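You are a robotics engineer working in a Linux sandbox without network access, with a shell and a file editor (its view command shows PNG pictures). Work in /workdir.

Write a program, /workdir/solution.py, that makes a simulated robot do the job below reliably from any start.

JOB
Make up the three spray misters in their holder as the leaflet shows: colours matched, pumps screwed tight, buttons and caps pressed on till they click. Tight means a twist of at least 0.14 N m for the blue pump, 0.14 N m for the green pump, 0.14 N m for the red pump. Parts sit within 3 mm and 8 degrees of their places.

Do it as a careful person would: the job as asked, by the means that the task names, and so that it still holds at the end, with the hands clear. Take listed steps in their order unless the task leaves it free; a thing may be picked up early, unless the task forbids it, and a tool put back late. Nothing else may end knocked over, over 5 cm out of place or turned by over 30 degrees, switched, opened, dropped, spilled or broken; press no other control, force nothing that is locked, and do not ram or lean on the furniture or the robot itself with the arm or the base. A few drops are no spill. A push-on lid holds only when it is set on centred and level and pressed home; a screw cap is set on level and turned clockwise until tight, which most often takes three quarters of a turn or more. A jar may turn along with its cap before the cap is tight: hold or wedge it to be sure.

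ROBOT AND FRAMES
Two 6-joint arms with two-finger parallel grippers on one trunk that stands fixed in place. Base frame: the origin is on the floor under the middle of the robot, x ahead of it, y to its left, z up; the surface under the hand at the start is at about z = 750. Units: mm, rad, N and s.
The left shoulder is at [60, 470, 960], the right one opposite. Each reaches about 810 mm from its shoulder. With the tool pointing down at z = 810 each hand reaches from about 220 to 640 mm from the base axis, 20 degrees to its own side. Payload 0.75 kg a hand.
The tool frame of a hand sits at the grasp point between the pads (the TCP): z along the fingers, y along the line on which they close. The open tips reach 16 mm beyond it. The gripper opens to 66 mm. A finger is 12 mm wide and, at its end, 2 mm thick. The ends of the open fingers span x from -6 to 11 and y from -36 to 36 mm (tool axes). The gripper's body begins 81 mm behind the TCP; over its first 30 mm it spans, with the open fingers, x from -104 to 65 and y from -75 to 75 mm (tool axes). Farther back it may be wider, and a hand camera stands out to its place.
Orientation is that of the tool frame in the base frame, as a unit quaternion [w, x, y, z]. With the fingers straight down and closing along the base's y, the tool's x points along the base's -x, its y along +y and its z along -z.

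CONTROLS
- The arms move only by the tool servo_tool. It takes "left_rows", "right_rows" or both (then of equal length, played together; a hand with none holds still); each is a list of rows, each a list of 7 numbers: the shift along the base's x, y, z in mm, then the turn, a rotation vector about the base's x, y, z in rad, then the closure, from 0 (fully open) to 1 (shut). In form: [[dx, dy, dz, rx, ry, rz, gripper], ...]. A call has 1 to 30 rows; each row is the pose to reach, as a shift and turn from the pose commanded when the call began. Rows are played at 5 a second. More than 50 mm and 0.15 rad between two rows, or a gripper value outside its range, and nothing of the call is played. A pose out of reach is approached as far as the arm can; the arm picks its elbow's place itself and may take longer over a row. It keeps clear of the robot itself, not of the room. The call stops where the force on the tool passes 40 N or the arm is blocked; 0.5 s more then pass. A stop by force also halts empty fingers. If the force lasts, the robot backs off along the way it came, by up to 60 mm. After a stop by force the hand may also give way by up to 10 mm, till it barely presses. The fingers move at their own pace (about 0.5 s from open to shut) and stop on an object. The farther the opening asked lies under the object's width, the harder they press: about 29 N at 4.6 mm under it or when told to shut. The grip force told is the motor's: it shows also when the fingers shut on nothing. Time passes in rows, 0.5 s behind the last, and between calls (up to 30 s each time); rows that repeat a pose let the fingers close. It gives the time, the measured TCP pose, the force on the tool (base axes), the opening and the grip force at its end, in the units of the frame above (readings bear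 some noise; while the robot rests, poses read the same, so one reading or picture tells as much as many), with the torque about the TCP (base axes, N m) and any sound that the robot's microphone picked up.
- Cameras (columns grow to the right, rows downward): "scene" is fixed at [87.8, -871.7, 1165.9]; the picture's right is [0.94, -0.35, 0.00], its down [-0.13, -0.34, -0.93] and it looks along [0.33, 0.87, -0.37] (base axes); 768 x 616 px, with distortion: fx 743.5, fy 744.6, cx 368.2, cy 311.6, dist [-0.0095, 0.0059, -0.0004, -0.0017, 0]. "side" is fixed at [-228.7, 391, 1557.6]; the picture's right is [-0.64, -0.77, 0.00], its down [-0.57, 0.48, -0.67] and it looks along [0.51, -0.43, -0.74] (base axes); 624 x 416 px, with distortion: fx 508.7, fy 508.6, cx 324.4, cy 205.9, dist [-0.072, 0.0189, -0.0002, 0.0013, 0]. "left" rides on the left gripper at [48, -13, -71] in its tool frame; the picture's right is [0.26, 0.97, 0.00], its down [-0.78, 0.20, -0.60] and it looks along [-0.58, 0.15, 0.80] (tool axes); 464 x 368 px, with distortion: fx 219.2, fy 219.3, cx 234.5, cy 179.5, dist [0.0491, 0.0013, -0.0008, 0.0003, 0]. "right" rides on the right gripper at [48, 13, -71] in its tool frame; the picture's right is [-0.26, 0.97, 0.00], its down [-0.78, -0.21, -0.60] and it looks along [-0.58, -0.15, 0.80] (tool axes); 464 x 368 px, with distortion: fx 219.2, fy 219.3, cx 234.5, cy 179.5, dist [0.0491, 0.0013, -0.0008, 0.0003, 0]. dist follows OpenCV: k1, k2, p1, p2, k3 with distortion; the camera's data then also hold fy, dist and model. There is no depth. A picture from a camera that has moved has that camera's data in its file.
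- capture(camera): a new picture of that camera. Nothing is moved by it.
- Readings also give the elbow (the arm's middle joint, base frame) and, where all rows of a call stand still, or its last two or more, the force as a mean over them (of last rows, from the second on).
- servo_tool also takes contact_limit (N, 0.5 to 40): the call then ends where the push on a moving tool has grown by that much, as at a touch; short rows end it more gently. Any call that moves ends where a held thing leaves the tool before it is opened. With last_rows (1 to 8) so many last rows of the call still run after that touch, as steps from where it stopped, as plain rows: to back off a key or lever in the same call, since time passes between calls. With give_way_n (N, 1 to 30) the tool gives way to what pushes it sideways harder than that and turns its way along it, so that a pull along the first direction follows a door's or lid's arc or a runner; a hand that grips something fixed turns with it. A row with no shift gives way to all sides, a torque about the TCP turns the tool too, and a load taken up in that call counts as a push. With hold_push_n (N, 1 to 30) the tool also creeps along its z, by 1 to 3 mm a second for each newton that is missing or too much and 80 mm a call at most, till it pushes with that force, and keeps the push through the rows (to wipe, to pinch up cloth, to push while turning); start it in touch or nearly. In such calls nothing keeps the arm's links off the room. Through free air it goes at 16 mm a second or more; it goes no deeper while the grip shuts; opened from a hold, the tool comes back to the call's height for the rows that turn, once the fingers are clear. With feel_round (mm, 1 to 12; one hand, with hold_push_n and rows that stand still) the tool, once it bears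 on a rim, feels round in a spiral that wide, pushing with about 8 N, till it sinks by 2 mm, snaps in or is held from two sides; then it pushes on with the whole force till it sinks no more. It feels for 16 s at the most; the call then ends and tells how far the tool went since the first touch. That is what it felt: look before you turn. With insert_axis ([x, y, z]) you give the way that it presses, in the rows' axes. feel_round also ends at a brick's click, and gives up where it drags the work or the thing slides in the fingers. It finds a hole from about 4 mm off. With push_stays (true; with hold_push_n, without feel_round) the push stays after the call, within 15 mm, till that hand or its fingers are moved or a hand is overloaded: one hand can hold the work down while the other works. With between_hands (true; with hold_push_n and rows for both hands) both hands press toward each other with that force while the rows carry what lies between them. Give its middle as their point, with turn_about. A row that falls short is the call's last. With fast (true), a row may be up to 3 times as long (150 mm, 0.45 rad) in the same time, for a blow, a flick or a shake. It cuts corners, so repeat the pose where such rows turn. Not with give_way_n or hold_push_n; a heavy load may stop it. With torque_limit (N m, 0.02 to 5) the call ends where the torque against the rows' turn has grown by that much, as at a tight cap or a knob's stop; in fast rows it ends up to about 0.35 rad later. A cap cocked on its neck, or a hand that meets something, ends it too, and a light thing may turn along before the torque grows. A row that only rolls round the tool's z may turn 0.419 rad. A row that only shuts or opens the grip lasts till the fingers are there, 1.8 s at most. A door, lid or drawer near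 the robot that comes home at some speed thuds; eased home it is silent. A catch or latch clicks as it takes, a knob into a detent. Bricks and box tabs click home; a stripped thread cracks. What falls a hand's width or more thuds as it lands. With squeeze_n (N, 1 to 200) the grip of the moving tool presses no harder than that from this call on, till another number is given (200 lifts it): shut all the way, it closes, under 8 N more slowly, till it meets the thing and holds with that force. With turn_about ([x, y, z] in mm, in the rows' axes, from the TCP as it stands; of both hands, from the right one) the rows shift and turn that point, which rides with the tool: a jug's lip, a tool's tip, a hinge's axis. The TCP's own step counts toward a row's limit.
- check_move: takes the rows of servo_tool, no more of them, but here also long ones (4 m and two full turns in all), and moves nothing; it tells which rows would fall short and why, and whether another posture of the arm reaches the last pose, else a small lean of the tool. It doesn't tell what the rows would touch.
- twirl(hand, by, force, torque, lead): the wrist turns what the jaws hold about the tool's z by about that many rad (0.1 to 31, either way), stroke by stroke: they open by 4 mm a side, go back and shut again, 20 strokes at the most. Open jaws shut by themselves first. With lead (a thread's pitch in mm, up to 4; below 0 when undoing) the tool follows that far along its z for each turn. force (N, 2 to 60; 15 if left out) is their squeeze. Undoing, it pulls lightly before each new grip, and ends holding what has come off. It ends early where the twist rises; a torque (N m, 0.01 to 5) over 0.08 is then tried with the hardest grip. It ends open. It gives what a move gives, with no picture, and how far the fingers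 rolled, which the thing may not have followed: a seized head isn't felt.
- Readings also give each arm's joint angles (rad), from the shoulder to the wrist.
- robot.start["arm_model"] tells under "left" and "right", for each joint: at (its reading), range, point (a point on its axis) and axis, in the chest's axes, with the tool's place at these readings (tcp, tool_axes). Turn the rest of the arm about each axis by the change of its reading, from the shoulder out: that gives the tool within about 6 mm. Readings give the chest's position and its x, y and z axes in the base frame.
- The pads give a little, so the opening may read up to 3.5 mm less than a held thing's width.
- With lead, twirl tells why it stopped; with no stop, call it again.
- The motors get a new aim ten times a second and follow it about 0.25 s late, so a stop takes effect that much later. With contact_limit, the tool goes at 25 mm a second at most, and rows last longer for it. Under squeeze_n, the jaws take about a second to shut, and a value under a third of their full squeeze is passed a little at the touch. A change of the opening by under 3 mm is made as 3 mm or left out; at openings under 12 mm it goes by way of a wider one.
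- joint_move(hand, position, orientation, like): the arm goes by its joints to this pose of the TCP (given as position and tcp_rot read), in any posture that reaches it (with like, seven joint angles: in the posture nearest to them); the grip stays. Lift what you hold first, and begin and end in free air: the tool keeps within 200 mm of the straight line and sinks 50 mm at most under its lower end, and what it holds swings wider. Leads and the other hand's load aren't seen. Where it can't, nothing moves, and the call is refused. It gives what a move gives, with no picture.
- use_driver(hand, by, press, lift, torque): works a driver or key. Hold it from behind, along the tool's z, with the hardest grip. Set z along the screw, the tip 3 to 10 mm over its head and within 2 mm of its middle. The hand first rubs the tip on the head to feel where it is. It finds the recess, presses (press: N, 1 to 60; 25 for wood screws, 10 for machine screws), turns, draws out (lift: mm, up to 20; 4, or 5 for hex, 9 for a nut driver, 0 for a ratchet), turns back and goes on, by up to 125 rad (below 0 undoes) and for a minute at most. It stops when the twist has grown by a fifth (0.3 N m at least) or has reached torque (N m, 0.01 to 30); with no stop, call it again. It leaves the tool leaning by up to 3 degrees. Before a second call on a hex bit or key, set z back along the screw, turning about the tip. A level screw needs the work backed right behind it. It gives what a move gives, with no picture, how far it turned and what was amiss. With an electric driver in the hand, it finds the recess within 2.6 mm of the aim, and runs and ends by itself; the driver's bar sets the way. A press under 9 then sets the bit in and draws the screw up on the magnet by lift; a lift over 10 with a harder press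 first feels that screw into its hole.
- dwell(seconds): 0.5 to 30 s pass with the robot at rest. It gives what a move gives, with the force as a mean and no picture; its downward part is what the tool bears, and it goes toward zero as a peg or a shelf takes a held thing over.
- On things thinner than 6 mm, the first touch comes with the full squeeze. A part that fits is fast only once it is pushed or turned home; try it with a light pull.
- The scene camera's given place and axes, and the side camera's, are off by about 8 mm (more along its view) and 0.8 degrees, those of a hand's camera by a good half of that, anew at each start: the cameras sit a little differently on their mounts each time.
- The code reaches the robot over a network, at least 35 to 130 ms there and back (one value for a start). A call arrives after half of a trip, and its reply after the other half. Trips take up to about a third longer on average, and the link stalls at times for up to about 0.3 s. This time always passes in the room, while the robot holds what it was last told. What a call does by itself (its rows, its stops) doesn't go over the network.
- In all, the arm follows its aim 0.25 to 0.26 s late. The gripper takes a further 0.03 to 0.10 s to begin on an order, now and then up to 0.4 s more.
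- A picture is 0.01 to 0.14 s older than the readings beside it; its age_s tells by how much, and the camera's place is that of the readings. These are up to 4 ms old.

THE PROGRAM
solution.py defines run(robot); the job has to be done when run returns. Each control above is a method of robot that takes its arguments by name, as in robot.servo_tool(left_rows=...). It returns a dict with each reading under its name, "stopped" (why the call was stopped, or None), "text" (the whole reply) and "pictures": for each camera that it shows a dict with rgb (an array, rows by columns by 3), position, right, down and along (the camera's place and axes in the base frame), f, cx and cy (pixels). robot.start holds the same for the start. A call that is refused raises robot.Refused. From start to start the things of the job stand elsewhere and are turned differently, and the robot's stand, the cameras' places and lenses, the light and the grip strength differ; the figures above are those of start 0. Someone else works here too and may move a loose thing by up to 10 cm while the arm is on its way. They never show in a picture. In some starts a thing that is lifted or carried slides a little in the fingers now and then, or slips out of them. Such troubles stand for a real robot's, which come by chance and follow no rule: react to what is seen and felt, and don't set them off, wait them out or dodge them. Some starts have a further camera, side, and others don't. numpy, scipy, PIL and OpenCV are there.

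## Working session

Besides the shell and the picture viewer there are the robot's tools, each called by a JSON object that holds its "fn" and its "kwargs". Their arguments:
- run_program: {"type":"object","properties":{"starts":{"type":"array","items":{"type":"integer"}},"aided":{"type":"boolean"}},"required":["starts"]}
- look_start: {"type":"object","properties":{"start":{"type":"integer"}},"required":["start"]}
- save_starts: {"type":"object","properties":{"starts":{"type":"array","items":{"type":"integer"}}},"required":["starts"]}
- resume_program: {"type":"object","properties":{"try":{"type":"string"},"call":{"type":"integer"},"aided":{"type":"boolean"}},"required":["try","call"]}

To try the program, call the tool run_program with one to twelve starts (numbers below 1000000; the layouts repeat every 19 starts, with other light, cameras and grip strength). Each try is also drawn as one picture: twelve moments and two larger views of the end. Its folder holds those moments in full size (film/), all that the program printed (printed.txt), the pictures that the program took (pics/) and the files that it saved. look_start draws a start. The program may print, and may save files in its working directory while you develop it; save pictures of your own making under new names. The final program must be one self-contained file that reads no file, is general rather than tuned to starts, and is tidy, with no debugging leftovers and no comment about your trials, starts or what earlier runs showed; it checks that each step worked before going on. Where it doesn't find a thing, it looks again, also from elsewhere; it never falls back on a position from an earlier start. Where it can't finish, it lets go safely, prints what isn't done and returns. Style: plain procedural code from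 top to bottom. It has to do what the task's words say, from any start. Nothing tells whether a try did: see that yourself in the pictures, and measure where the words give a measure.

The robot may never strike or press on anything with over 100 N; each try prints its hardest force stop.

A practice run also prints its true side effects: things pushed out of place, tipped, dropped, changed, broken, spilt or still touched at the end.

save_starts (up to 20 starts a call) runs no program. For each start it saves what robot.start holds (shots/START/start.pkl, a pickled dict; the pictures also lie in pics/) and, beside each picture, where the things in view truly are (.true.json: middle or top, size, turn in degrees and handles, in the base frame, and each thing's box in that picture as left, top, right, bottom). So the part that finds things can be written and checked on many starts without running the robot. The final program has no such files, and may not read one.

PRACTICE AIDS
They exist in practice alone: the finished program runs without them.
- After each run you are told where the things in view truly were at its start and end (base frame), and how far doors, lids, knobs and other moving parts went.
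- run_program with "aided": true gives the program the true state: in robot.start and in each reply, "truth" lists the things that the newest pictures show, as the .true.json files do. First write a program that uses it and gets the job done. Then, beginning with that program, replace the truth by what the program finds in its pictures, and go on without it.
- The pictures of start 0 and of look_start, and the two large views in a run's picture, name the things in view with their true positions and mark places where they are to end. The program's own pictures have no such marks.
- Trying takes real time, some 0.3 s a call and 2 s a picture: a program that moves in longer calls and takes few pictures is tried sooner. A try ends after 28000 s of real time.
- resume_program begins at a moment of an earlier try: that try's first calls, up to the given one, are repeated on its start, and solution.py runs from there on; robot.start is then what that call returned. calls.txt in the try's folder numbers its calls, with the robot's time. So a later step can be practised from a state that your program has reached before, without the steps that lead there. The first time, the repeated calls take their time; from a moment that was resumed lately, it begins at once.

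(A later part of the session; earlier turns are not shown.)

View /workdir/v/a.png

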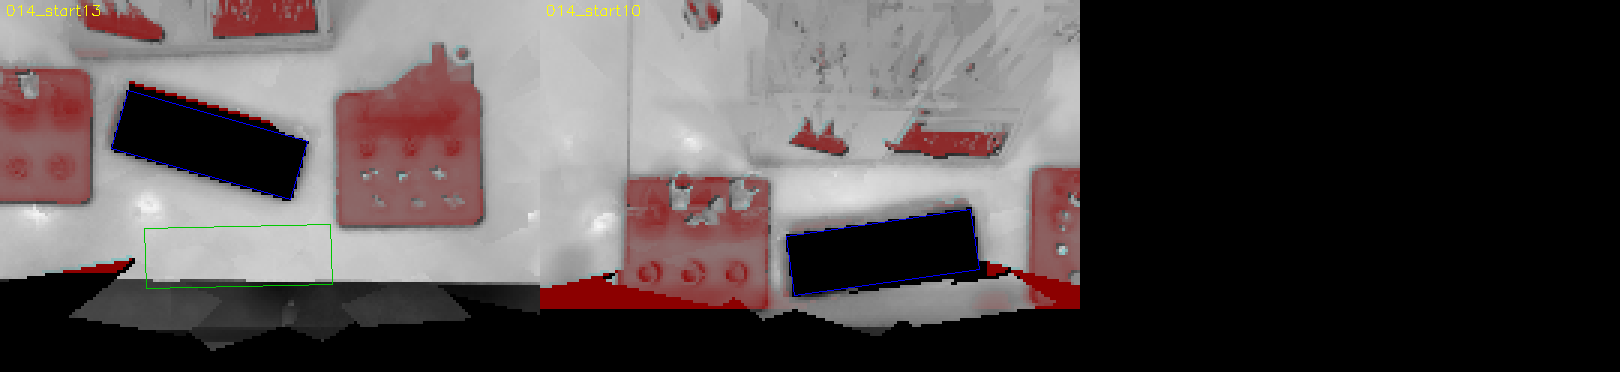

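```bash
cd /workdir; ls; wc -l src/*.py dev/*.py; cat build.sh; cat src/a_geo.py src/b_est.py
```

```text
an1.py
an2.py
ba.py
ba0.pkl
ba1.pkl
ba2.py
ba3.py
build.sh
dev
e0.py
ffit.pkl
ffit.py
ke.py
ke2.py
kin.py
mont.py
ov.py
pics
plot.py
runs
shots
solution.py
src
start0
top.py
tr.py
v
vis.py
vis0.py
  102 src/a_geo.py
  123 src/b_est.py
  217 src/c_vis.py
  208 src/d_look.py
  181 src/e_move.py
  134 src/f_survey.py
  297 src/g_ops.py
  111 src/h_holder.py
  158 src/i_job.py
   73 dev/common.py
   11 dev/draw.py
    4 dev/ed.py
    0 dev/full.py
   58 dev/m1.py
   72 dev/m2.py
    6 dev/off.py
   16 dev/t_drag.py
   28 dev/t_off.py
 1799 total
#!/bin/bash
# usage: build.sh [dev-main]
cd /workdir
if [ -z "$1" ]; then cat src/[a-z]_*.py > solution.py; else cat src/[a-z]_*.py dev/common.py dev/$1.py > solution.py; fi
python -c "import ast;ast.parse(open('/workdir/solution.py').read())"
"""Makes up three spray misters in their holder, guided by the two hand cameras.

Units are mm, rad and N; a pose is a 4 x 4 matrix. Every part is drawn about its upright z axis from its foot.
"""
import re
from types import SimpleNamespace as Record

import cv2
import numpy as np
from scipy.spatial.transform import Rotation

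RED, GREEN, BLUE, GREY, EITHER = range(5)
COLOURS = {RED: 'red', GREEN: 'green', BLUE: 'blue'}
UP = np.array([0., 0., 1.])
TABLE, TRAY = 750., 753.8

HOLDER_SIZE, POCKET_SIZE, LABEL_SIZE = (310., 100., 34.), (50., 40.), (72., 20.)
POCKET_X, POCKET_Y, LABEL_Y = {BLUE: -100., GREEN: 0., RED: 100.}, 5., -34.
BOTTLE_HALF, BOTTLE_CORNER, SLEEVE = (23.8, 18.7), 6.8, (7.8, 79.1)

# The round bodies of each part as (radius, foot, top), and its bore.
DRUMS = dict(bottle=[(12., 94., 120.)], ring=[(17.55, 0., 7.3)], tube=[(2.2, 0., 96.), (7.4, 96., 112.5), (11.5, 112.5, 114.5)],
             pump=[(14.7, 0., 18.2), (9.95, 18.2, 26.8), (2., 26.8, 36.7)], button=[(6.8, 0., 14.5)], cap=[(11., 0., 29.)])
BORE = dict(bottle=8.95, ring=12.4, tube=5.9)

# The inner face of a finger in the tool frame: its two tip corners, the ways of its edges from there, the pad's middle.
TIP_A, TIP_B = np.array([7.98, .75, 16.8]), np.array([-1.92, .4, 15.8])
EDGE_A, EDGE_B = np.array([.197, .45, -1.]), np.array([-.35, .094, -1.])
PAD = np.array([3., 0., 10.])
OPEN = 66.


class Setback(Exception):
    """A step has not worked."""


# ---------------------------------------------------------------- poses

def rot(w):
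    return cv2.Rodrigues(np.asarray(w, float))[0]


def rotvec(R):
    return Rotation.from_matrix(R).as_rotvec()


def pose(p=(0, 0, 0), R=np.eye(3)):
    T = np.eye(4)
    T[:3, :3], T[:3, 3] = R, p
    return T


def inv(T):
    return pose(-T[:3, :3].T @ T[:3, 3], T[:3, :3].T)


def apply(T, points):
    return np.asarray(points, float) @ T[:3, :3].T + T[:3, 3]


def nudged(T, step):
    return pose(T[:3, 3] + step[:3], rot(step[3:]) @ T[:3, :3])


def between(A, B):
    """The step that takes pose A to pose B."""
    return np.r_[B[:3, 3] - A[:3, 3], rotvec(B[:3, :3] @ A[:3, :3].T)]


def raised(T, height):
    return pose(T[:3, 3] + height * UP, T[:3, :3])


def unit(v):
    return v / np.maximum(np.linalg.norm(v, axis=-1, keepdims=True), 1e-12)


def heading(v):
    return np.arctan2(v[1], v[0])


def wrapped(angle, period=2 * np.pi):
    return (angle + period / 2) % period - period / 2


def carried(lever):
    """Turns a small step of a frame into the step of a frame fixed to it at this lever."""
    A = np.eye(6)
    A[:3, 3:] = np.cross(np.eye(3), lever).T
    return A


def both(R):
    return np.kron(np.eye(2), R)


def hand_pose(pad, azimuth, tilt=0.):
    """The tool with its pads at this point, closing level, its fingers leaning by tilt toward the azimuth."""
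    R = rot(azimuth * UP) @ rot([0, np.pi - tilt, 0])
    return pose(np.asarray(pad, float) - R @ PAD, R)


# ---------------------------------------------------------------- what is known of arms and things
# One Kalman filter holds the errors of both arms' readings and the poses of all things.

JOINTS = [0, 1, 3, 4, 5, 6]
# Joint offsets, joint sag, shift and lean of the shoulder, offset of the tool, and a rest that changes with posture.
ARM_ERRORS = np.r_[[.04] * 6, [.03] * 4, [8.] * 3, [.01] * 2, [1.5] * 3, [.005] * 3, [.6] * 3, [.002] * 3]
POSTURE = slice(21, 27)


def add_states(world, spread):
    n = len(world.cov)
    world.cov = np.pad(world.cov, (0, len(spread)))
    world.cov[n:, n:] = np.diag(np.square(spread))
    return slice(n, n + len(spread))


def new_hand(world, name):
    start = world.robot.start
    model, lens = start['arm_model'][name], start['pictures'][name]
    chest = np.array(start['chest position'])
    tool = pose(model['tcp'] + chest, Rotation.from_matrix(np.transpose(model['tool_axes'])).as_matrix())
    axes = Rotation.from_matrix(np.transpose([lens['right'], lens['down'], lens['along']])).as_matrix()
    hand = Record(kind='hand', parent=None, name=name, tool=tool, at=np.array(model['at'])[JOINTS], range=np.array(model['range'])[JOINTS],
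                  axes=unit(np.array(model['axis'])[JOINTS]), points=np.array(model['point'])[JOINTS] + chest,
                  error=np.zeros(len(ARM_ERRORS)), states=add_states(world, ARM_ERRORS), lens=lens,
                  mount=inv(tool) @ pose(lens['position'], axes), closure=0., gap=OPEN, held=None,
                  sent=tool, sag=np.zeros(6), way=0., parked=False)
    hand.q, hand.shoulder = hand.at, hand.points[1]
    return hand


def chain(hand, q):
    """The tool's pose as the robot reads it at these joint angles, and its Jacobian."""
    T, axes, points = np.eye(4), [], []
    for axis, point, angle in zip(hand.axes, hand.points, q - hand.at):
        axes.append(T[:3, :3] @ axis)
        points.append(apply(T, point))
        R = rot(axis * angle)
        T = T @ pose(point - R @ point, R)
    T = T @ hand.tool
    return T, np.vstack([np.cross(axes, T[:3, 3] - points).T, np.transpose(axes)])


def true_chain(hand, q):
    """The tool's true pose at these readings, and how it changes with the arm's errors."""
    e = hand.error
    load = chain(hand, q)[1][2, 1:5] / 500
    T, J = chain(hand, q + e[:6] + np.r_[0, e[6:10] * load, 0])
    lean = rot([e[13], e[14], 0])
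    tool = e[15:21] + e[POSTURE]
    T = pose(hand.shoulder + e[10:13] - lean @ hand.shoulder, lean) @ T @ pose(tool[:3], rot(tool[3:]))
    return T, np.hstack([J, J[:, 1:5] * load, carried(T[:3, 3] - hand.shoulder)[:, :5], both(T[:3, :3]), both(T[:3, :3])])


def take_readings(world, hand, reply):
    angles = np.array(reply[hand.name + '_joint angles'])[JOINTS]
    w, x, y, z = reply[hand.name + '_tcp_rot']
    T, J = chain(hand, angles)
    miss = between(T, pose(reply[hand.name + '_position'], Rotation.from_quat([x, y, z, w]).as_matrix()))
    weight = 1 / np.r_[[.08] * 3, [8e-4] * 3] ** 2
    q = angles + np.linalg.solve(J.T * weight @ J + np.eye(6) / 5e-4 ** 2, J.T * weight @ miss)
    kept = np.exp(-np.linalg.norm(q - hand.q) / 1.5)
    rest = np.arange(len(world.cov))[hand.states][POSTURE]
    hand.error[POSTURE] *= kept
    world.cov[rest] *= kept
    world.cov[:, rest] *= kept
    world.cov[rest, rest] += (1 - kept ** 2) * ARM_ERRORS[POSTURE] ** 2
    hand.q, hand.gap, hand.force = q, reply[hand.name + '_finger_gap'], np.array(reply[hand.name + '_ft_force'])


def new_thing(world, kind, colour, T, spread, parent=None):
    """A thing lies at T in its parent's frame: the room, the holder, a bottle or a hand."""
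    thing = Record(kind=kind, colour=colour, T=T, parent=parent, support=None, hits=0, misses=0, home=None, clicked=False)
    spare = world.spare.pop() if world.spare else None
    thing.states = spare or add_states(world, spread)
    reset(world, thing, T, spread, parent)
    world.things.append(thing)
    return thing


def forget(world, thing):
    world.things[:] = [t for t in world.things if t is not thing]
    world.spare.append(thing.states)


def reset(world, thing, T, spread, parent):
    thing.T, thing.parent = T, parent
    world.cov[thing.states] = world.cov[:, thing.states] = 0
    loosen(world, thing, spread)


def loosen(world, thing, spread):
    world.cov[thing.states, thing.states] += np.diag(np.square(spread))


def locate(world, thing):
    """A thing's pose in the room, and how it changes with the filter's states."""
    F = np.zeros((6, len(world.cov)))
    if thing is None:
        return np.eye(4), F
    if thing.kind == 'hand':
        T, F[:, thing.states] = true_chain(thing, thing.q)
        return T, F
    base, F = locate(world, thing.parent)
    T = base @ thing.T
    F = carried(T[:3, 3] - base[:3, 3]) @ F
    F[:, thing.states] += both(base[:3, :3])
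    return T, F


def place_of(thing):
    if thing is None:
        return np.eye(4)
    return true_chain(thing, thing.q)[0] if thing.kind == 'hand' else place_of(thing.parent) @ thing.T


def correct(world, change):
    for hand in world.hands:
        hand.error += change[hand.states]
    for thing in world.things:
        thing.T = nudged(thing.T, change[thing.states])
```

```bash
cd /workdir; cat src/c_vis.py src/d_look.py
```

```text
# ---------------------------------------------------------------- outlines
# An outline has a row for each edge point: place, tangent, way to the duller side, picture channel, weight.

def segment(a, b, out, channel, step=4., weight=1., trim=1.5):
    along = unit(b - a)
    n = max(2, round(np.linalg.norm(b - a) / step))
    return np.c_[np.linspace(a + along * trim, b - along * trim, n), np.tile([*along, *out, channel, weight], (n, 1))]


def rectangle(middle, size, sign, channel, step=4.):
    corners = middle + np.array([(-1, -1, 0), (1, -1, 0), (1, 1, 0), (-1, 1, 0)]) * [size[0] / 2, size[1] / 2, 0]
    return [segment(a, b, sign * np.cross(unit(b - a), UP), channel, step, trim=2.5)
            for a, b in zip(corners, np.roll(corners, -1, 0))]


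def arc(radius, z, angles, sign, channel, weight=1.):
    out = np.c_[np.cos(angles), np.sin(angles), 0 * angles]
    return np.c_[radius * out + z * UP, np.cross(UP, out), sign * out, np.tile([channel, weight], (len(out), 1))]


def round_about(eye, radius, count):
    """Angles round the z axis, which of them face the eye, and the two at which a drum is grazed."""
    half = np.arccos(min(1, radius / max(np.hypot(*eye[:2]), 1e-6)))
    angles = (np.arange(count) + .5) / count * 2 * np.pi - np.pi
    return heading(eye) + angles, np.abs(angles) < half, heading(eye) + np.array([-half, half] if half > .3 else [])


def drum_outline(eye, drum, channel, count=24, foot=1., top=1., sides=1., flare=0.):
    radius, z0, z1 = drum
    angles, near, grazed = round_about(eye, radius, count)
    edges = [arc(radius, z1, angles[near != (eye[2] > z1)], 1, channel, top),
             arc(radius + flare, z0, angles[near != (eye[2] < z0)], 1, channel, foot)]
    for angle in grazed if z1 - z0 > 4 else []:
        out = np.array([np.cos(angle), np.sin(angle), 0])
        edges.append(segment((radius + flare) * out + z0 * UP, radius * out + z1 * UP, out, channel, 3., sides))
    return edges


def holder_outline(eye):
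    top, edges = HOLDER_SIZE[2], []
    for colour, x in POCKET_X.items():
        edges += rectangle([x, POCKET_Y, top], POCKET_SIZE, -1, GREY) + rectangle([x, LABEL_Y, top], LABEL_SIZE, 1, colour)
    return edges + [e for e in rectangle(top * UP, HOLDER_SIZE, -1, GREY, 6.) if (e[0, :3] - eye) @ e[0, 6:9] < 0]


def sleeve_outline(eye, colour):
    half, edges = np.array([*BOTTLE_HALF, 0]), [np.zeros((0, 11))]
    for corner in (1, 1, 0), (-1, 1, 0), (-1, -1, 0), (1, -1, 0):
        middle = (half - BOTTLE_CORNER) * corner
        for angle in round_about(eye - middle, BOTTLE_CORNER, 1)[2]:
            out = np.array([np.cos(angle), np.sin(angle), 0])
            if min((out * corner)[:2]) > 0:
                foot = middle + BOTTLE_CORNER * out
                edges.append(segment(foot + SLEEVE[0] * UP, foot + SLEEVE[1] * UP, out, colour, 6., trim=5.))
    for out in np.vstack([np.eye(3)[:2], -np.eye(3)[:2]]):
        face, along = out * half, np.cross(UP, out) * (half - BOTTLE_CORNER)
        if (eye - face) @ out > 8:
            edges += [segment(face - along + z * UP, face + along + z * UP, way * UP, colour, 3., trim=0.)
                      for z, way in zip(SLEEVE, (-1, 1))]
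    return edges


def outline(kind, colour, eye, lifted=False):
    """The edges of a thing as seen from this point of its own frame. Off its dark tray, a white part may be the duller side."""
    drums, white = DRUMS.get(kind), EITHER if lifted else GREY
    if kind == 'holder':
        edges = holder_outline(eye)
    elif kind == 'bottle':
        edges = drum_outline(eye, drums[0], GREY, foot=0, top=.3, sides=0) + (sleeve_outline(eye, colour) if colour in COLOURS else [])
    elif kind == 'ring':
        angles, near, _ = round_about(eye, BORE[kind], 24)
        edges = drum_outline(eye, drums[0], colour, 32) \
            + [arc(BORE[kind], drums[0][2], angles[near], -1, colour), arc(BORE[kind], 0, angles[~near], -1, colour)]
    elif kind == 'tube':
        edges = drum_outline(eye, drums[0], white, foot=0, top=0, sides=.3 * lifted) + drum_outline(eye, drums[1], white, foot=0, top=0, sides=.5) \
            + [arc(drums[2][0], drums[2][2], round_about(eye, 0, 24)[0], 1, white, .5)]
    elif kind == 'pump':
        edges = drum_outline(eye, drums[0], colour, 32) + drum_outline(eye, drums[1], colour, foot=0) \
            + drum_outline(eye, drums[2], white, 8, foot=0, top=.5, sides=1.)
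    elif kind == 'cap':
        angles, near, _ = round_about(eye, drums[0][0], 24)
        edges = drum_outline(eye, drums[0], white, foot=1. if lifted else .3, sides=1. if lifted else .5, flare=.7) \
            + [arc(drums[0][0], drums[0][2], angles[near], 1, GREY, .7)]
    else:
        edges = drum_outline(eye, drums[0], white)
    if kind in ('bottle', 'tube'):
        edges.append(arc(BORE[kind], drums[-1][2], round_about(eye, 0, 24)[0], -1, GREY))
    edges = np.vstack(edges)
    return edges[edges[:, 10] > 0]


def solids(kind):
    """What a thing hides, as (radius or half sizes, foot, top)."""
    if kind == 'holder':
        return [((HOLDER_SIZE[0] / 2, HOLDER_SIZE[1] / 2), 0., HOLDER_SIZE[2])]
    if kind == 'rack':
        return [((85., 12.), 0., 95.)]
    if kind == 'bottle':
        return [(BOTTLE_HALF, 0., 86.), (12., 86., 120.)]
    return DRUMS[kind]


def hidden(solid, eye, points, grow):
    size, z0, z1 = solid
    ray = points - eye
    ray[np.abs(ray) < 1e-9] = 1e-9
    slabs = [(2, z0, z1)] + ([] if np.isscalar(size) else [(k, -size[k], size[k]) for k in (0, 1)])
    spans = [np.sort([(low - grow - eye[k]) / ray[:, k], (high + grow - eye[k]) / ray[:, k]], 0) for k, low, high in slabs]
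    if np.isscalar(size):
        a, b = ray[:, 0] ** 2 + ray[:, 1] ** 2, ray[:, :2] @ eye[:2]
        root = np.sqrt(np.maximum(b * b - a * (eye[:2] @ eye[:2] - (size + grow) ** 2), 0))
        spans.append([(-b - root) / a, (-b + root) / a])
    enter, leave = np.max(spans, 0)[0], np.min(spans, 0)[1]
    return (enter < leave) & (leave > 0) & (enter < 1)


# ---------------------------------------------------------------- pictures

def pixels(lens, points):
    depth = np.maximum(points[..., 2], 1.)
    x, y = np.clip(points[..., 0] / depth, -2, 2), np.clip(points[..., 1] / depth, -2, 2)
    k1, k2, p1, p2, k3 = map(float, lens['dist'])
    r2 = x * x + y * y
    scale = 1 + r2 * (k1 + r2 * (k2 + r2 * k3))
    return np.stack([lens['f'] * (x * scale + 2 * p1 * x * y + p2 * (r2 + 2 * x * x)) + lens['cx'],
                     lens['fy'] * (y * scale + p1 * (r2 + 2 * y * y) + 2 * p2 * x * y) + lens['cy']], -1)


def sample(image, at):
    at = at.astype(np.float32)
    return cv2.remap(image, at[..., 0], at[..., 1], cv2.INTER_LINEAR, borderMode=cv2.BORDER_REPLICATE)


def channels(rgb):
    """Redness, greenness, blueness and brightness, with the brightest surfaces taken as white."""
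    image = rgb.astype(np.float32)
    spots = cv2.blur(image, (5, 5))[::4, ::4].reshape(-1, 3)
    image *= 200 / np.maximum(np.median(spots[spots.min(1) >= np.percentile(spots.min(1), 90)], 0), 1)
    grey = image.mean(2, keepdims=True)
    return cv2.GaussianBlur(np.concatenate([1.5 * (image - grey), grey], 2), (0, 0), .7)


def blind_spots(hand):
    """The picture's border and what the fingers cover."""
    mask = np.ones(hand.lens['rgb'].shape[:2], np.uint8)
    mask[1:-1, 1:-1] = 0
    face = np.vstack([np.linspace(TIP_A + EDGE_A * 60, TIP_A, 8), np.linspace(TIP_B, TIP_B + EDGE_B * 90, 10)]) + [0, hand.gap / 2, 0]
    for side in -1, 1:
        at = pixels(hand.lens, apply(inv(hand.mount), face * [1, side, 1]))
        far = at[0] + unit(at[0] - at[1]) * 400
        cv2.fillPoly(mask, [np.vstack([at, [at[-1, 0], 900], [far[0], 900], far]).round().astype(np.int32)], 1)
    return cv2.dilate(mask, np.ones((7, 7), np.uint8)).astype(np.float32)


def take_picture(world, hand):
    rgb = world.robot.capture(camera=hand.name)['pictures'][hand.name]['rgb']
    return Record(hand=hand, rgb=rgb, image=channels(rgb), blind=blind_spots(hand))


def camera_of(hand):
    return place_of(hand) @ hand.mount


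def in_picture(lens, seen, edges):
    """Where the edges fall, their normals there, and how many pixels they move per mm in the camera's axes."""
    points = apply(seen, edges[:, :3])
    at = pixels(lens, points)
    slope = np.stack([pixels(lens, points + step) - at for step in .01 * np.eye(3)], -1) / .01
    normal = unit(np.einsum('nij,nj->ni', slope, edges[:, 3:6] @ seen[:3, :3].T))[:, ::-1] * [1, -1]
    gain = np.einsum('ni,nij->nj', normal, slope)
    sign = np.sign(np.einsum('nj,nj->n', gain, edges[:, 6:9] @ seen[:3, :3].T))[:, None]
    return at, normal * sign, gain * sign


def find_edges(image, at, normal, channel, reach):
    """How far along its normal each edge is found, and how clearly."""
    steps = np.arange(-reach - 1.5, reach + 1.51, .5)
    rows = np.arange(len(at))
    line = at[:, None] + normal[:, None] * steps[:, None]
    across = (normal[:, ::-1] * [1, -1])[:, None]
    profile = sum(sample(image, line + across * k)[rows, :, np.minimum(channel, GREY).astype(int)] for k in (-1, 0, 1)) / 3
    fall = (profile[:, :-4] - profile[:, 4:]) / 2
    fall = np.where(channel[:, None] == EITHER, np.abs(fall), fall)
    peak = (fall[:, 1:-1] >= fall[:, :-2]) & (fall[:, 1:-1] > fall[:, 2:])
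    score = peak * np.sqrt(np.maximum(fall[:, 1:-1], 0)) * np.exp(-.5 * (steps[3:-3] / reach) ** 2)
    best = score.argmax(1) + 1
    a, b, c = fall[rows, best - 1], fall[rows, best], fall[rows, best + 1]
    found = (score.max(1) > 0) & (b > 2)
    return found * (steps[2:-2][best] + .25 * (a - c) / np.minimum(a - 2 * b + c, -1e-6)), found * b * b / (b * b + 25)


def fit_mount(hand, pictures):
    """Finds where the camera sits on the hand, from the open fingers against the brightest of these pictures."""
    grey = np.percentile([rgb.mean(2) for rgb in pictures], 85, axis=0).astype(np.float32)
    image = cv2.merge([cv2.GaussianBlur(grey, (0, 0), .8)] * 4)
    edges = []
    for side in -1, 1:
        a, b = (TIP_A + [0, OPEN / 2, 0]) * [1, side, 1], (TIP_B + [0, OPEN / 2, 0]) * [1, side, 1]
        edges += [segment(a, a + 40 * EDGE_A * [1, side, 1], [0, -side, 0], GREY, 2.5, trim=2.), segment(a, b, -UP, GREY, 2.5, trim=2.5),
                  segment(b, b + 62 * EDGE_B * [1, side, 1], [0, side, 0], GREY, 3., trim=3.)]
    edges = np.vstack(edges)
    normal = in_picture(hand.lens, inv(hand.mount), edges)[1]
    shifts = np.mgrid[-9:9.1:.75, -9:9.1:.75, -16:16.1:1.].reshape(3, -1).T
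    at = pixels(hand.lens, apply(inv(hand.mount), edges[:, :3]) - shifts[:, None])
    soft = cv2.GaussianBlur(np.log(np.clip(grey, 30, 160)), (0, 0), 2)
    mount = hand.mount @ pose(shifts[(sample(soft, at - normal) - sample(soft, at + normal)).sum(1).argmax()])
    prior = np.diag(1 / np.r_[[4.] * 3, [.005] * 3] ** 2)
    for reach in 5, 4, 3, 2, 2, 2:
        at, normal, gain = in_picture(hand.lens, inv(mount), edges)
        miss, clear = find_edges(image, at, normal, edges[:, 9], reach)
        gain = gain @ mount[:3, :3].T
        J = -np.c_[gain, np.cross(edges[:, :3] - mount[:3, 3], gain)]
        weight = clear * (at[:, 1] < len(grey) - 5) / (1 + (5 * miss / reach) ** 2) / .5 ** 2
        mount = nudged(mount, np.linalg.solve(J.T * weight @ J + prior, J.T * weight @ miss + prior @ between(mount, hand.mount)))
    hand.mount = mount


# ---------------------------------------------------------------- matching outlines to pictures

ON_TRAY = np.array([30., 30., .7, .004, .004, .2])
SLID_ON_TOP = np.array([3., 3., 0., 0., 0., .04])
SLID_IN_HAND = np.array([2., .3, 3., .02, .08, .06])
EDGE_ERROR = np.diag(np.r_[[.15] * 3, [.004] * 3] ** 2)
GOOD_SUPPORT = .55


def root_of(thing):
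    return thing if thing.parent is None else root_of(thing.parent)


def visible_edges(world, view, kind, colour, T, thing=None):
    """The edges of a thing at T that this view can show, and their share of all its edges."""
    camera = camera_of(view.hand)
    eye = camera[:3, 3]
    edges = outline(kind, colour, apply(inv(T), eye), thing is not None and thing.parent is not None)
    points = apply(T, edges[:, :3])
    beside = apply(T, edges[:, :3] + 1.2 * edges[:, 6:9])
    seen = apply(inv(camera), points)
    free = (seen[:, 2] > 20) & (sample(view.blind, pixels(view.hand.lens, seen)[None])[0] == 0)
    clear = np.ones(len(edges), bool)
    covers = [(kind, colour, T, -.4)] * (kind not in ('bottle', 'ring'))
    for other in world.things if free.any() else []:
        if other is not thing:
            joined = other.kind == 'holder' or thing is not None and root_of(other) is root_of(thing)
            covers.append((other.kind, other.colour, place_of(other), -.4 if joined else 1.))
    for other, shade, at, grow in covers:
        if np.linalg.norm(at[:2, 3] - T[:2, 3]) < 260:
            for solid in solids(other):
                free &= ~hidden(solid, apply(inv(at), eye), apply(inv(at), points), grow)
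                if kind == 'pump' and other in ('pump', 'ring') and shade == colour:
                    clear &= (edges[:, 9] != colour) | ~hidden(solid, apply(inv(at), eye), apply(inv(at), 2 * beside - eye), 0.)
    return edges[free & clear], edges[free & clear, 10].sum() / max(edges[clear, 10].sum(), 1.)


def contrast(view, at, normal, edges):
    """How well each of many placings of an outline lies on edges of the picture, from -1 to 1."""
    fall = sample(view.image, at - 1.2 * normal) - sample(view.image, at + 1.2 * normal)
    fall = fall[:, np.arange(len(edges)), np.minimum(edges[:, 9], GREY).astype(int)]
    fall = np.where(edges[:, 9] == EITHER, np.abs(fall), fall)
    weight = (sample(view.blind, at) == 0) * edges[:, 10]
    return (np.tanh(fall / 16) * weight).sum(1) / np.maximum(weight.sum(1), .7 * edges[:, 10].sum())


def match(view, T, edges, cov):
    """Fits edges to the picture, starting from T with this uncertainty.

    Gives the step found, the information and gradient that the picture holds on it, and the share of edges met.
    """
    lens, camera = view.hand.lens, camera_of(view.hand)
    step, shift, reaches = np.zeros(6), np.zeros(2), None
    while reaches != []:
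        now = nudged(T, step)
        at, normal, gain = in_picture(lens, inv(camera) @ now, edges)
        gain = gain @ camera[:3, :3].T
        J = np.c_[gain, np.cross(edges[:, :3] @ now[:3, :3].T, gain)]
        if reaches is None:
            spread = np.sqrt(np.percentile(np.einsum('ni,ij,nj->n', J, cov, J), 90)) + .5
            reaches = [8, 8, 6, 4, 3, 2, 2] if spread > 8 and len(edges) > 100 else [4, 4, 3, 2, 2]
            span = min(round(2 * spread), 30)
            shifts = 1.5 * np.mgrid[-span:span + 1, -span:span + 1].reshape(2, -1).T
            few = slice(None, None, len(edges) // 100 + 1)
            score = contrast(view, at[few] + shifts[:, None], normal[few], edges[few])
            shift = shifts[(score - .02 * (shifts ** 2).sum(1) / spread ** 2).argmax()]
        reach = reaches.pop(0)
        miss, clear = find_edges(view.image, at + shift, normal, edges[:, 9], reach)
        weight = clear * edges[:, 10] / (1 + (4 * miss / reach) ** 2) / (reach / 4) ** 2
        info, pull = J.T * weight @ J, J.T * weight @ (miss + normal @ shift + J @ step)
        step, shift = cov @ np.linalg.solve(np.eye(6) + info @ cov, pull), np.zeros(2)
    return step, info, pull, np.average((clear > .25) & (np.abs(miss) < .9), weights=edges[:, 10])


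def observe(world, view, thing):
    """Measures one thing in a picture. Its support is left None where too little of it can be seen."""
    T, F = locate(world, thing)
    edges, share = visible_edges(world, view, thing.kind, thing.colour, T, thing)
    thing.support = None
    if len(edges) < 12 or share < .3 or np.linalg.norm(T[:3, 3] - camera_of(view.hand)[:3, 3]) > 520:
        return
    tool, G = locate(world, view.hand)
    F = F - carried(T[:3, 3] - tool[:3, 3]) @ G
    slide = SLID_IN_HAND if root_of(thing).kind == 'hand' else SLID_ON_TOP * (1 if thing.parent is None else .3)
    cov, slack = F @ world.cov @ F.T, F[:, thing.states] * slide ** 2 @ F[:, thing.states].T
    step, info, pull, thing.support = match(view, T, edges, cov + slack + EDGE_ERROR)
    if thing.support < GOOD_SUPPORT:
        thing.misses += thing.support < .35
        return
    thing.hits += 1

    def misfit(prior):
        A = np.eye(6) + info @ (prior + EDGE_ERROR)
        return np.linalg.slogdet(A)[1] - pull @ (prior + EDGE_ERROR) @ np.linalg.solve(A, pull)

    if misfit(cov) > misfit(cov + slack) + 12:
        loosen(world, thing, slide)
        cov = cov + slack
    gain = world.cov @ F.T @ np.linalg.inv(np.eye(6) + info @ (cov + EDGE_ERROR))
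    world.cov = world.cov - gain @ info @ F @ world.cov
    world.cov = (world.cov + world.cov.T) / 2
    correct(world, gain @ pull)


def study(world, view):
    """Measures all known things in a picture, the most telling first."""
    order = ['holder', 'bottle', 'pump', 'ring', 'tube', 'button', 'cap']
    for thing in sorted((t for t in world.things if t.kind in order), key=lambda t: order.index(t.kind)):
        observe(world, view, thing)
    return view


def look(world, hand):
    return study(world, take_picture(world, hand))


def seen(thing):
    return thing.support is not None and thing.support >= GOOD_SUPPORT


# ---------------------------------------------------------------- finding things

def spots_on_level(view, z):
    """A point of the level z for every other pixel, as far as the table's working part goes."""
    lens, camera = view.hand.lens, camera_of(view.hand)
    v, u = np.nonzero(view.blind[::2, ::2] == 0)
    rays = np.c_[(2 * u - lens['cx']) / lens['f'], (2 * v - lens['cy']) / lens['fy'], np.ones(len(u))] @ camera[:3, :3].T
    rays = rays[unit(rays)[:, 2] < -.45]
    spots = camera[:3, 3] + rays * (z - camera[2, 3]) / rays[:, 2:]
    return spots[(spots[:, 0] > 150) & (spots[:, 0] < 720) & (np.abs(spots[:, 1]) < 680)]


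def round_guesses(view, kind, colour, foot):
    """The likeliest places of an upright round part whose foot is at this height."""
    lens, camera = view.hand.lens, camera_of(view.hand)
    top = DRUMS[kind][-1][2]
    if camera[2, 3] < foot + top + 30:
        return []
    spots = spots_on_level(view, foot + top)[:32000] - top * UP
    edges = outline(kind, colour, np.array([150., 0., 400.]))
    edges = edges[::len(edges) // 30 + 1]
    ahead = unit((camera[:3, 3] - spots) * [1, 1, 0])
    axes = np.stack([ahead, np.cross(UP, ahead), 0 * ahead + UP], 1) @ camera[:3, :3]
    axes, origins = axes.astype(np.float32), apply(inv(camera), spots).astype(np.float32)[:, None]
    at, along, out = [pixels(lens, origins + points.astype(np.float32) @ axes)
                      for points in (edges[:, :3], edges[:, :3] + .5 * edges[:, 3:6], edges[:, :3] + .5 * edges[:, 6:9])]
    normal = unit(along - at)[..., ::-1] * np.float32([1, -1])
    score = contrast(view, at, normal * np.sign((normal * (out - at)).sum(-1, keepdims=True)), edges) if len(spots) else []
    guesses = []
    while len(guesses) < 5 and len(spots) and score.max() > .35:
        guesses.append(pose(spots[score.argmax()]))
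        score[np.linalg.norm(spots - guesses[-1][:3, 3], axis=1) < 20] = 0
    return guesses


def sleeve_guess(world, view, T):
    """The colour and pose of the bottle whose neck was found at T."""
    best = (0., None, T)
    for colour in COLOURS:
        for yaw in np.radians(np.arange(0, 180, 6)):
            turned = T @ pose(R=rot(yaw * UP))
            edges = np.vstack(sleeve_outline(apply(inv(turned), camera_of(view.hand)[:3, 3]), colour))
            at, normal, _ = in_picture(view.hand.lens, inv(camera_of(view.hand)) @ turned, edges)
            score = contrast(view, at[None], normal[None], edges)[0] if len(edges) else 0
            if score > best[0]:
                best = (score, colour, turned)
    return best[1:]


def holder_guesses(view):
    """Two poses of the holder for each patch of colour that has a label's size."""
    grid = np.stack([*np.meshgrid(np.arange(150, 720, 2.), np.arange(-450, 450, 2.)), np.full((450, 285), TABLE + HOLDER_SIZE[2])], -1)
    at = pixels(view.hand.lens, apply(inv(camera_of(view.hand)), grid))
    level = cv2.blur(sample(view.image, at), (3, 3)) * (sample(view.blind, at) == 0)[..., None]
    guesses = []
    for colour, x in POCKET_X.items():
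        for least in 8, 16:
            patches = ((level[..., colour] > least) & (level[..., :3].argmax(2) == colour)).astype(np.uint8)
            patches = cv2.morphologyEx(patches, cv2.MORPH_CLOSE, np.ones((3, 3), np.uint8))
            for contour in cv2.findContours(patches, cv2.RETR_EXTERNAL, cv2.CHAIN_APPROX_SIMPLE)[0]:
                middle, size, angle = cv2.minAreaRect(2. * contour.astype(np.float32))
                if 55 < max(size) < 92 and 12 < min(size) < 32:
                    for yaw in np.radians(angle + 90 * (size[1] > size[0]) + np.array([0, 180])):
                        guesses.append(pose(grid[0, 0] * [1, 1, 0] + [*middle, TABLE], rot(yaw * UP)) @ pose([-x, -LABEL_Y, 0]))
    return guesses


def candidates(world, view, kind, colour):
    """Unknown things of a kind in this view as (support, colour, pose), the clearest first."""
    foot = dict(holder=TABLE, tube=760.5).get(kind, TRAY)
    if kind == 'holder':
        guesses = [(None, T) for T in holder_guesses(view)]
    elif kind == 'bottle':
        guesses = [sleeve_guess(world, view, T) for T in round_guesses(view, kind, None, foot)]
        guesses = [(c, T) for c, T in guesses if c is not None and colour in (c, None)]
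    else:
        guesses = [(colour, T) for T in round_guesses(view, kind, colour, foot)]
    found = []
    for colour, T in guesses:
        edges, share = visible_edges(world, view, kind, colour, T)
        if share > (.4 if kind in ('holder', 'bottle') else .6):
            spread = [6, 6, 12, .04, .04, .06] if kind == 'holder' else [2, 2, 6, .03, .03, .08]
            step, _, _, support = match(view, T, edges, np.diag(np.square(spread)))
            if support > GOOD_SUPPORT + .1:
                found.append((support, colour, nudged(T, step * [0, 0, 0, 0, 0, 1])))
    return sorted(found, key=lambda f: -f[0])
```

```bash
cd /workdir; cat src/e_move.py src/f_survey.py
```

```text
# ---------------------------------------------------------------- moving the arms

WRIST = np.array([0., 0., -200.])
SAFE_HEIGHT = 945.


def solve_joints(hand, T, q, model=true_chain):
    for _ in range(25):
        now, J = model(hand, q)
        change = np.linalg.solve(J[:, :6].T @ J[:, :6] + 1e-6 * np.eye(6), J[:, :6].T @ between(now, T))
        q = q + change * min(1, .4 / max(np.abs(change).max(), 1e-9))
        if np.abs(change).max() < 2e-5:
            return q
    return None


def joints_for(hand, T, margin=.1):
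    """The readings at which the tool truly has pose T, or None where that is out of reach or near a joint's end."""
    def bearings(tool):
        arm = heading(apply(tool, WRIST) - hand.shoulder)
        return np.array([arm, wrapped(heading(tool[:3, 1]) - np.pi / 2 - arm)])

    q = np.array([0, .6, 1.2, 0, 1.2, 0])
    q[[0, 5]] = hand.at[[0, 5]] + np.sign(hand.axes[[0, 5], 2]) * (bearings(T) - bearings(hand.tool))
    q = solve_joints(hand, T, q) if np.linalg.norm(apply(T, WRIST) - hand.shoulder) < 620 else None
    if q is None or (q < hand.range[:, 0] + margin * np.array([1, 1, 2.5, 1, 1, 1])).any() \
            or (q > hand.range[:, 1] - margin * np.array([1, .4, 1, 1, 1, 1])).any():
        return None
    return q


def within_reach(hand, T):
    """T, drawn level toward the shoulder as far as needed."""
    inward = unit((hand.shoulder - apply(T, WRIST)) * [1, 1, 0])
    for distance in np.arange(0, 400, 6.):
        near = nudged(T, np.r_[distance * inward, 0, 0, 0])
        if joints_for(hand, near) is not None:
            return near
    return place_of(hand)


def after_call(world, reply):
    world.reply = reply
    world.clicks += bool(re.search(r'heard:.*(snap|click)', reply['text']))
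    for hand in world.hands:
        take_readings(world, hand, reply)
    return reply


def play_of(hand, q):
    """How far friction lets each joint stay behind its command."""
    return np.array([.003, 2.7e-5 * abs(chain(hand, q)[1][2, 1]), .003, .002, .003, .002])


def check_hold(world, hand):
    part = hand.held
    if part is not None and hand.gap < GRIP_WIDTH[part.kind] - 7:
        hand.held = None
        lose_track(world, part, 'it has left the fingers', place_of(hand) @ part.T)


def lose_track(world, part, why, last=None):
    world.hint = (place_of(part) if last is None else last)[:3, 3]
    forget(world, part)
    raise Setback(why)


def line(A, B, shift=25., turn=.2):
    step = between(A, B)
    count = int(max(np.linalg.norm(step[:3]) / shift, np.linalg.norm(step[3:]) / turn)) + 1
    return [nudged(A, step * k / count) for k in range(1, count + 1)]


def send(world, hand, poses, **options):
    """Commands these poses, one a row, with more rows where two lie far apart."""
    hand.parked = False
    poses = [T for A, B in zip([hand.sent] + poses, poses) for T in line(A, B, 48., .145)]
    for first in range(0, len(poses), 30):
        batch = poses[first:first + 30]
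        rows = np.round([[*between(hand.sent, T), hand.closure] for T in batch], 5).tolist()
        reply = after_call(world, world.robot.servo_tool(**{hand.name + '_rows': rows}, **options))
        hand.sent = chain(hand, hand.q)[0] if reply['stopped'] else batch[-1]
        check_hold(world, hand)
        if reply['stopped']:
            raise Setback(reply['stopped'])


def lag_of(hand):
    aim = solve_joints(hand, hand.sent, hand.q, chain)
    return np.zeros(6) if aim is None else aim - hand.q


def follow(world, hand, path):
    """Runs through joint readings, each joint commanded beyond its aim by the lag it has when it moves that way."""
    before, last, lag, way = hand.q, hand.q, lag_of(hand), np.zeros(6)
    poses = []
    for q in path:
        moves = np.abs(q - last) > 1e-3
        way, last = np.where(moves, np.sign(q - last), way), np.where(moves, q, last)
        lag = np.where(moves, hand.sag + way * play_of(hand, q), lag)
        poses.append(chain(hand, np.clip(q + lag, hand.range[:, 0] + .01, hand.range[:, 1] - .005))[0])
    send(world, hand, poses + poses[-1:])
    lag, play = lag_of(hand), play_of(hand, hand.q)
    hand.sag += .6 * np.where(np.abs(hand.q - before) > .02, np.clip(lag - way * play - hand.sag, -.015, .015), 0)
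    hand.way = way[0] or hand.way


def paced(hand, corners, speed):
    """Rows along straight lines in joint space, starting and ending gently."""
    corners = np.array([hand.q, *corners])
    fine = np.vstack([np.linspace(a, b, 3 + int(np.abs(b - a).max() / .08))[:-1] for a, b in zip(corners, corners[1:])] + [corners[-1]])
    poses = [chain(hand, q)[0] for q in fine]
    steps = np.array([between(a, b) for a, b in zip(poses, poses[1:])])
    along = np.r_[0, np.cumsum(np.maximum(np.linalg.norm(steps[:, :3], axis=1) / speed, np.linalg.norm(steps[:, 3:], axis=1) / .11))]
    marks = [0.]
    while marks[-1] < along[-1] - 1e-9:
        marks.append(min(along[-1], marks[-1] + min(1, .4 + .5 * marks[-1], .25 + .45 * (along[-1] - marks[-1]))))
    return np.transpose([np.interp(marks[1:] or [0.], along, joint) for joint in fine.T])


def joints_along(hand, poses):
    return [joints_for(hand, T if joints_for(hand, T, .05) is not None else within_reach(hand, T), .05) for T in poses]


def move(world, hand, T, speed=20.):
    """Goes straight to T."""
    corners = [q for q in joints_along(hand, line(place_of(hand), T)) if q is not None]
    follow(world, hand, paced(hand, corners, speed))


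def limited(v, most):
    return v * min(1, most / max(np.linalg.norm(v), 1e-9))


def step(world, hand, miss, rise, turn, lever):
    """One short shift up or down that also works off a level miss. While the lifting joints keep their way, they obey closely."""
    outward = apply(place_of(hand), PAD) - hand.shoulder
    across = unit(np.cross(hand.axes[0], outward))
    miss, turn = limited(miss * [1, 1, 0], 15), limited(turn, .08)
    aside = miss @ across
    along = miss - aside * across
    shift = along * (.45 if np.linalg.norm(along) < 1 else .75) + rise * UP - np.cross(turn, lever)
    if abs(aside) > .35:
        slack = 0 if np.sign(aside) == hand.way else .003 * np.hypot(*outward[:2])
        hand.way = np.sign(aside)
        shift += (.8 * aside + hand.way * slack) * across
    send(world, hand, [nudged(hand.sent, np.r_[shift, turn])] * 2)


def resync(hand):
    """After a call that moves the command by itself, it is taken to lie where the arm's sag puts it."""
    hand.sent = chain(hand, hand.q + hand.sag)[0]


def travel(world, hand, T):
    """Goes to T over the top of everything on the table, once the other hand is out of the way."""
    for other in world.hands:
        if other is not hand and not other.parked:
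            park(world, other)
    fly(world, hand, T)


def fly(world, hand, T):
    here = place_of(hand)
    hang = 16. if hand.held is None else here[2, 3] - place_of(hand.held)[2, 3]
    height = (SAFE_HEIGHT if hang < 60 else SAFE_HEIGHT - 45) + hang
    high_here, high_there = (raised(A, max(0, height - A[2, 3])) for A in (here, T))
    poses = line(here, high_here) + [high_there] + line(high_there, T)
    follow(world, hand, paced(hand, [q for q in joints_along(hand, poses) if q is not None], 36.))


def park(world, hand):
    fly(world, hand, hand_pose([280, hand.shoulder[1] * .95, 1030], 0.))
    hand.parked = True


def set_fingers(world, hand, gap, squeeze=200.):
    hand.closure = float(np.clip(1 - gap / OPEN, 0, 1))
    send(world, hand, [hand.sent] * (3 if squeeze == 200 else 7), squeeze_n=squeeze)


# ---------------------------------------------------------------- surveying and searching

COLOURED = ('bottle', 'ring', 'pump')
# Where a hand looks from: x, y toward its own side, azimuth, tilt.
OUTLOOKS = [(300, 130, -.6, 0), (300, 370, 0, 0), (440, 420, .3, -.2), (440, 200, -.5, -.2), (380, 40, -1., .15)]
GRID = np.stack(np.broadcast_arrays(*np.mgrid[100:720:5., -450:450:5.], TABLE), -1)


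def known(world, kind, colour=None):
    return [t for t in world.things if t.kind == kind and colour in (None, t.colour)]


def add_found(world, view, kind, colour, most, spread):
    """Takes up to so many things that this view shows into the filter."""
    for support, colour, T in candidates(world, view, kind, colour):
        taken = any(t.kind == kind and (kind == 'holder' or colour is not None and t.colour == colour)
                    or t.kind in DRUMS and np.linalg.norm((place_of(t) - T)[:2, 3]) < 18 for t in world.things)
        if most > 0 and not taken:
            thing = new_thing(world, kind, colour, T, spread)
            observe(world, view, thing)
            if seen(thing):
                most -= 1
            else:
                forget(world, thing)


def find_missing(world, view, kinds, spread):
    for kind in kinds:
        for colour in COLOURS if kind in ('ring', 'pump') else [None]:
            lack = (1 if kind == 'holder' or colour is not None else 3) - len(known(world, kind, colour))
            if lack > 0:
                add_found(world, view, kind, colour, lack, spread * ([1, 1, 0, 0, 0, 1] if kind == 'holder' else 1))


def outlook_poses(hand):
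    side = np.sign(hand.shoulder[1])
    return [hand_pose([x, side * y, 1020], side * azimuth, tilt) for x, y, azimuth, tilt in OUTLOOKS]


def table_shades(world, view):
    """The brightness of the table's level at each point of the grid that this view shows."""
    camera = camera_of(view.hand)
    at = pixels(view.hand.lens, apply(inv(camera), GRID))
    unseen = sample(view.blind, at) > 0
    for thing in known(world, 'holder'):
        back = inv(place_of(thing))
        unseen |= hidden(solids('holder')[0], apply(back, camera[:3, 3]), apply(back, GRID.reshape(-1, 3)), 3.).reshape(unseen.shape)
    return np.where(unseen, np.nan, sample(view.image, at)[..., GREY])


def survey(world, hand, kinds):
    """Looks over the table from this hand's side; that also tells how its camera sits and how its readings err."""
    shots = []
    for T in outlook_poses(hand):
        travel(world, hand, T)
        shots.append((world.reply, take_picture(world, hand)))
    fit_mount(hand, [view.rgb for _, view in shots])
    for second in False, True:
        for reply, view in shots:
            take_readings(world, hand, reply)
            view.blind = blind_spots(hand)
            study(world, view)
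            find_missing(world, view, [k for k in kinds if second or k in ('holder', 'ring', 'pump')], ON_TRAY)
            for thing in world.things[:]:
                if thing.misses > thing.hits:
                    forget(world, thing)
            if second:
                world.shades.append(table_shades(world, view))


def add_rack(world):
    places = [place_of(tube)[:3, 3] for tube in known(world, 'tube')]
    if len(places) > 1:
        a, b = max(((a, b) for a in places for b in places), key=lambda ends: np.linalg.norm(ends[0] - ends[1]))
        new_thing(world, 'rack', None, pose([*(a + b)[:2] / 2, TRAY], rot(heading(b - a) * UP)), np.zeros(6))


def nearest_hand(world, point):
    return min(world.hands, key=lambda hand: np.linalg.norm((point - hand.shoulder)[:2]))


def search_poses(world, spots):
    """Poses to look from: round each of these spots, then all over the table."""
    for spot in spots:
        hand = nearest_hand(world, spot)
        for turn in 0., .9, -.9:
            azimuth = heading(spot - hand.shoulder) + turn
            yield hand, hand_pose([spot[0] - 40 * np.cos(azimuth), spot[1] - 40 * np.sin(azimuth), SAFE_HEIGHT + 10], azimuth)
    for hand in world.hands:
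        for T in outlook_poses(hand):
            yield hand, T


def view_from(world, hand, T):
    hand.closure = 0. if hand.held is None else hand.closure
    travel(world, hand, T)
    return look(world, hand)


def loose_part(world, kind, colour):
    """A part that is still to be fitted. It is looked for where it was last seen, by its like, then everywhere."""
    colour = colour if kind in COLOURED else None
    spots = [world.hint] * (world.hint is not None) + world.homes.get(kind, [])[:1] + world.homes.get('button', [])[1:2] * (kind == 'cap')
    poses = search_poses(world, spots)
    while True:
        parts = [t for t in known(world, kind, colour) if t.parent is None]
        if parts:
            return max(parts, key=lambda t: t.hits - t.misses)
        hand, T = next(poses, (None, None))
        if hand is None:
            raise Setback('it is not to be found')
        add_found(world, view_from(world, hand, T), kind, colour, 3 - len(known(world, kind)), ON_TRAY * [1, 1, 3.5, 1, 1, 1])


def spot_holder(world, view):
    """Looks for the holder all over this picture; what stands in it goes along."""
    holder = world.holder
    others, world.things = world.things, [t for t in world.things if root_of(t) is not holder]
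    found = candidates(world, view, 'holder', None)
    world.things = others
    if found:
        reset(world, holder, found[0][2], ON_TRAY * [.3, .3, 0, 0, 0, .4], None)
        study(world, view)
    return bool(found) and seen(holder)


def find_holder(world):
    for hand, T in search_poses(world, [place_of(world.holder)[:3, 3]]):
        view = view_from(world, hand, T)
        if seen(world.holder) or spot_holder(world, view):
            return
    raise Setback('the holder is not to be found')
```

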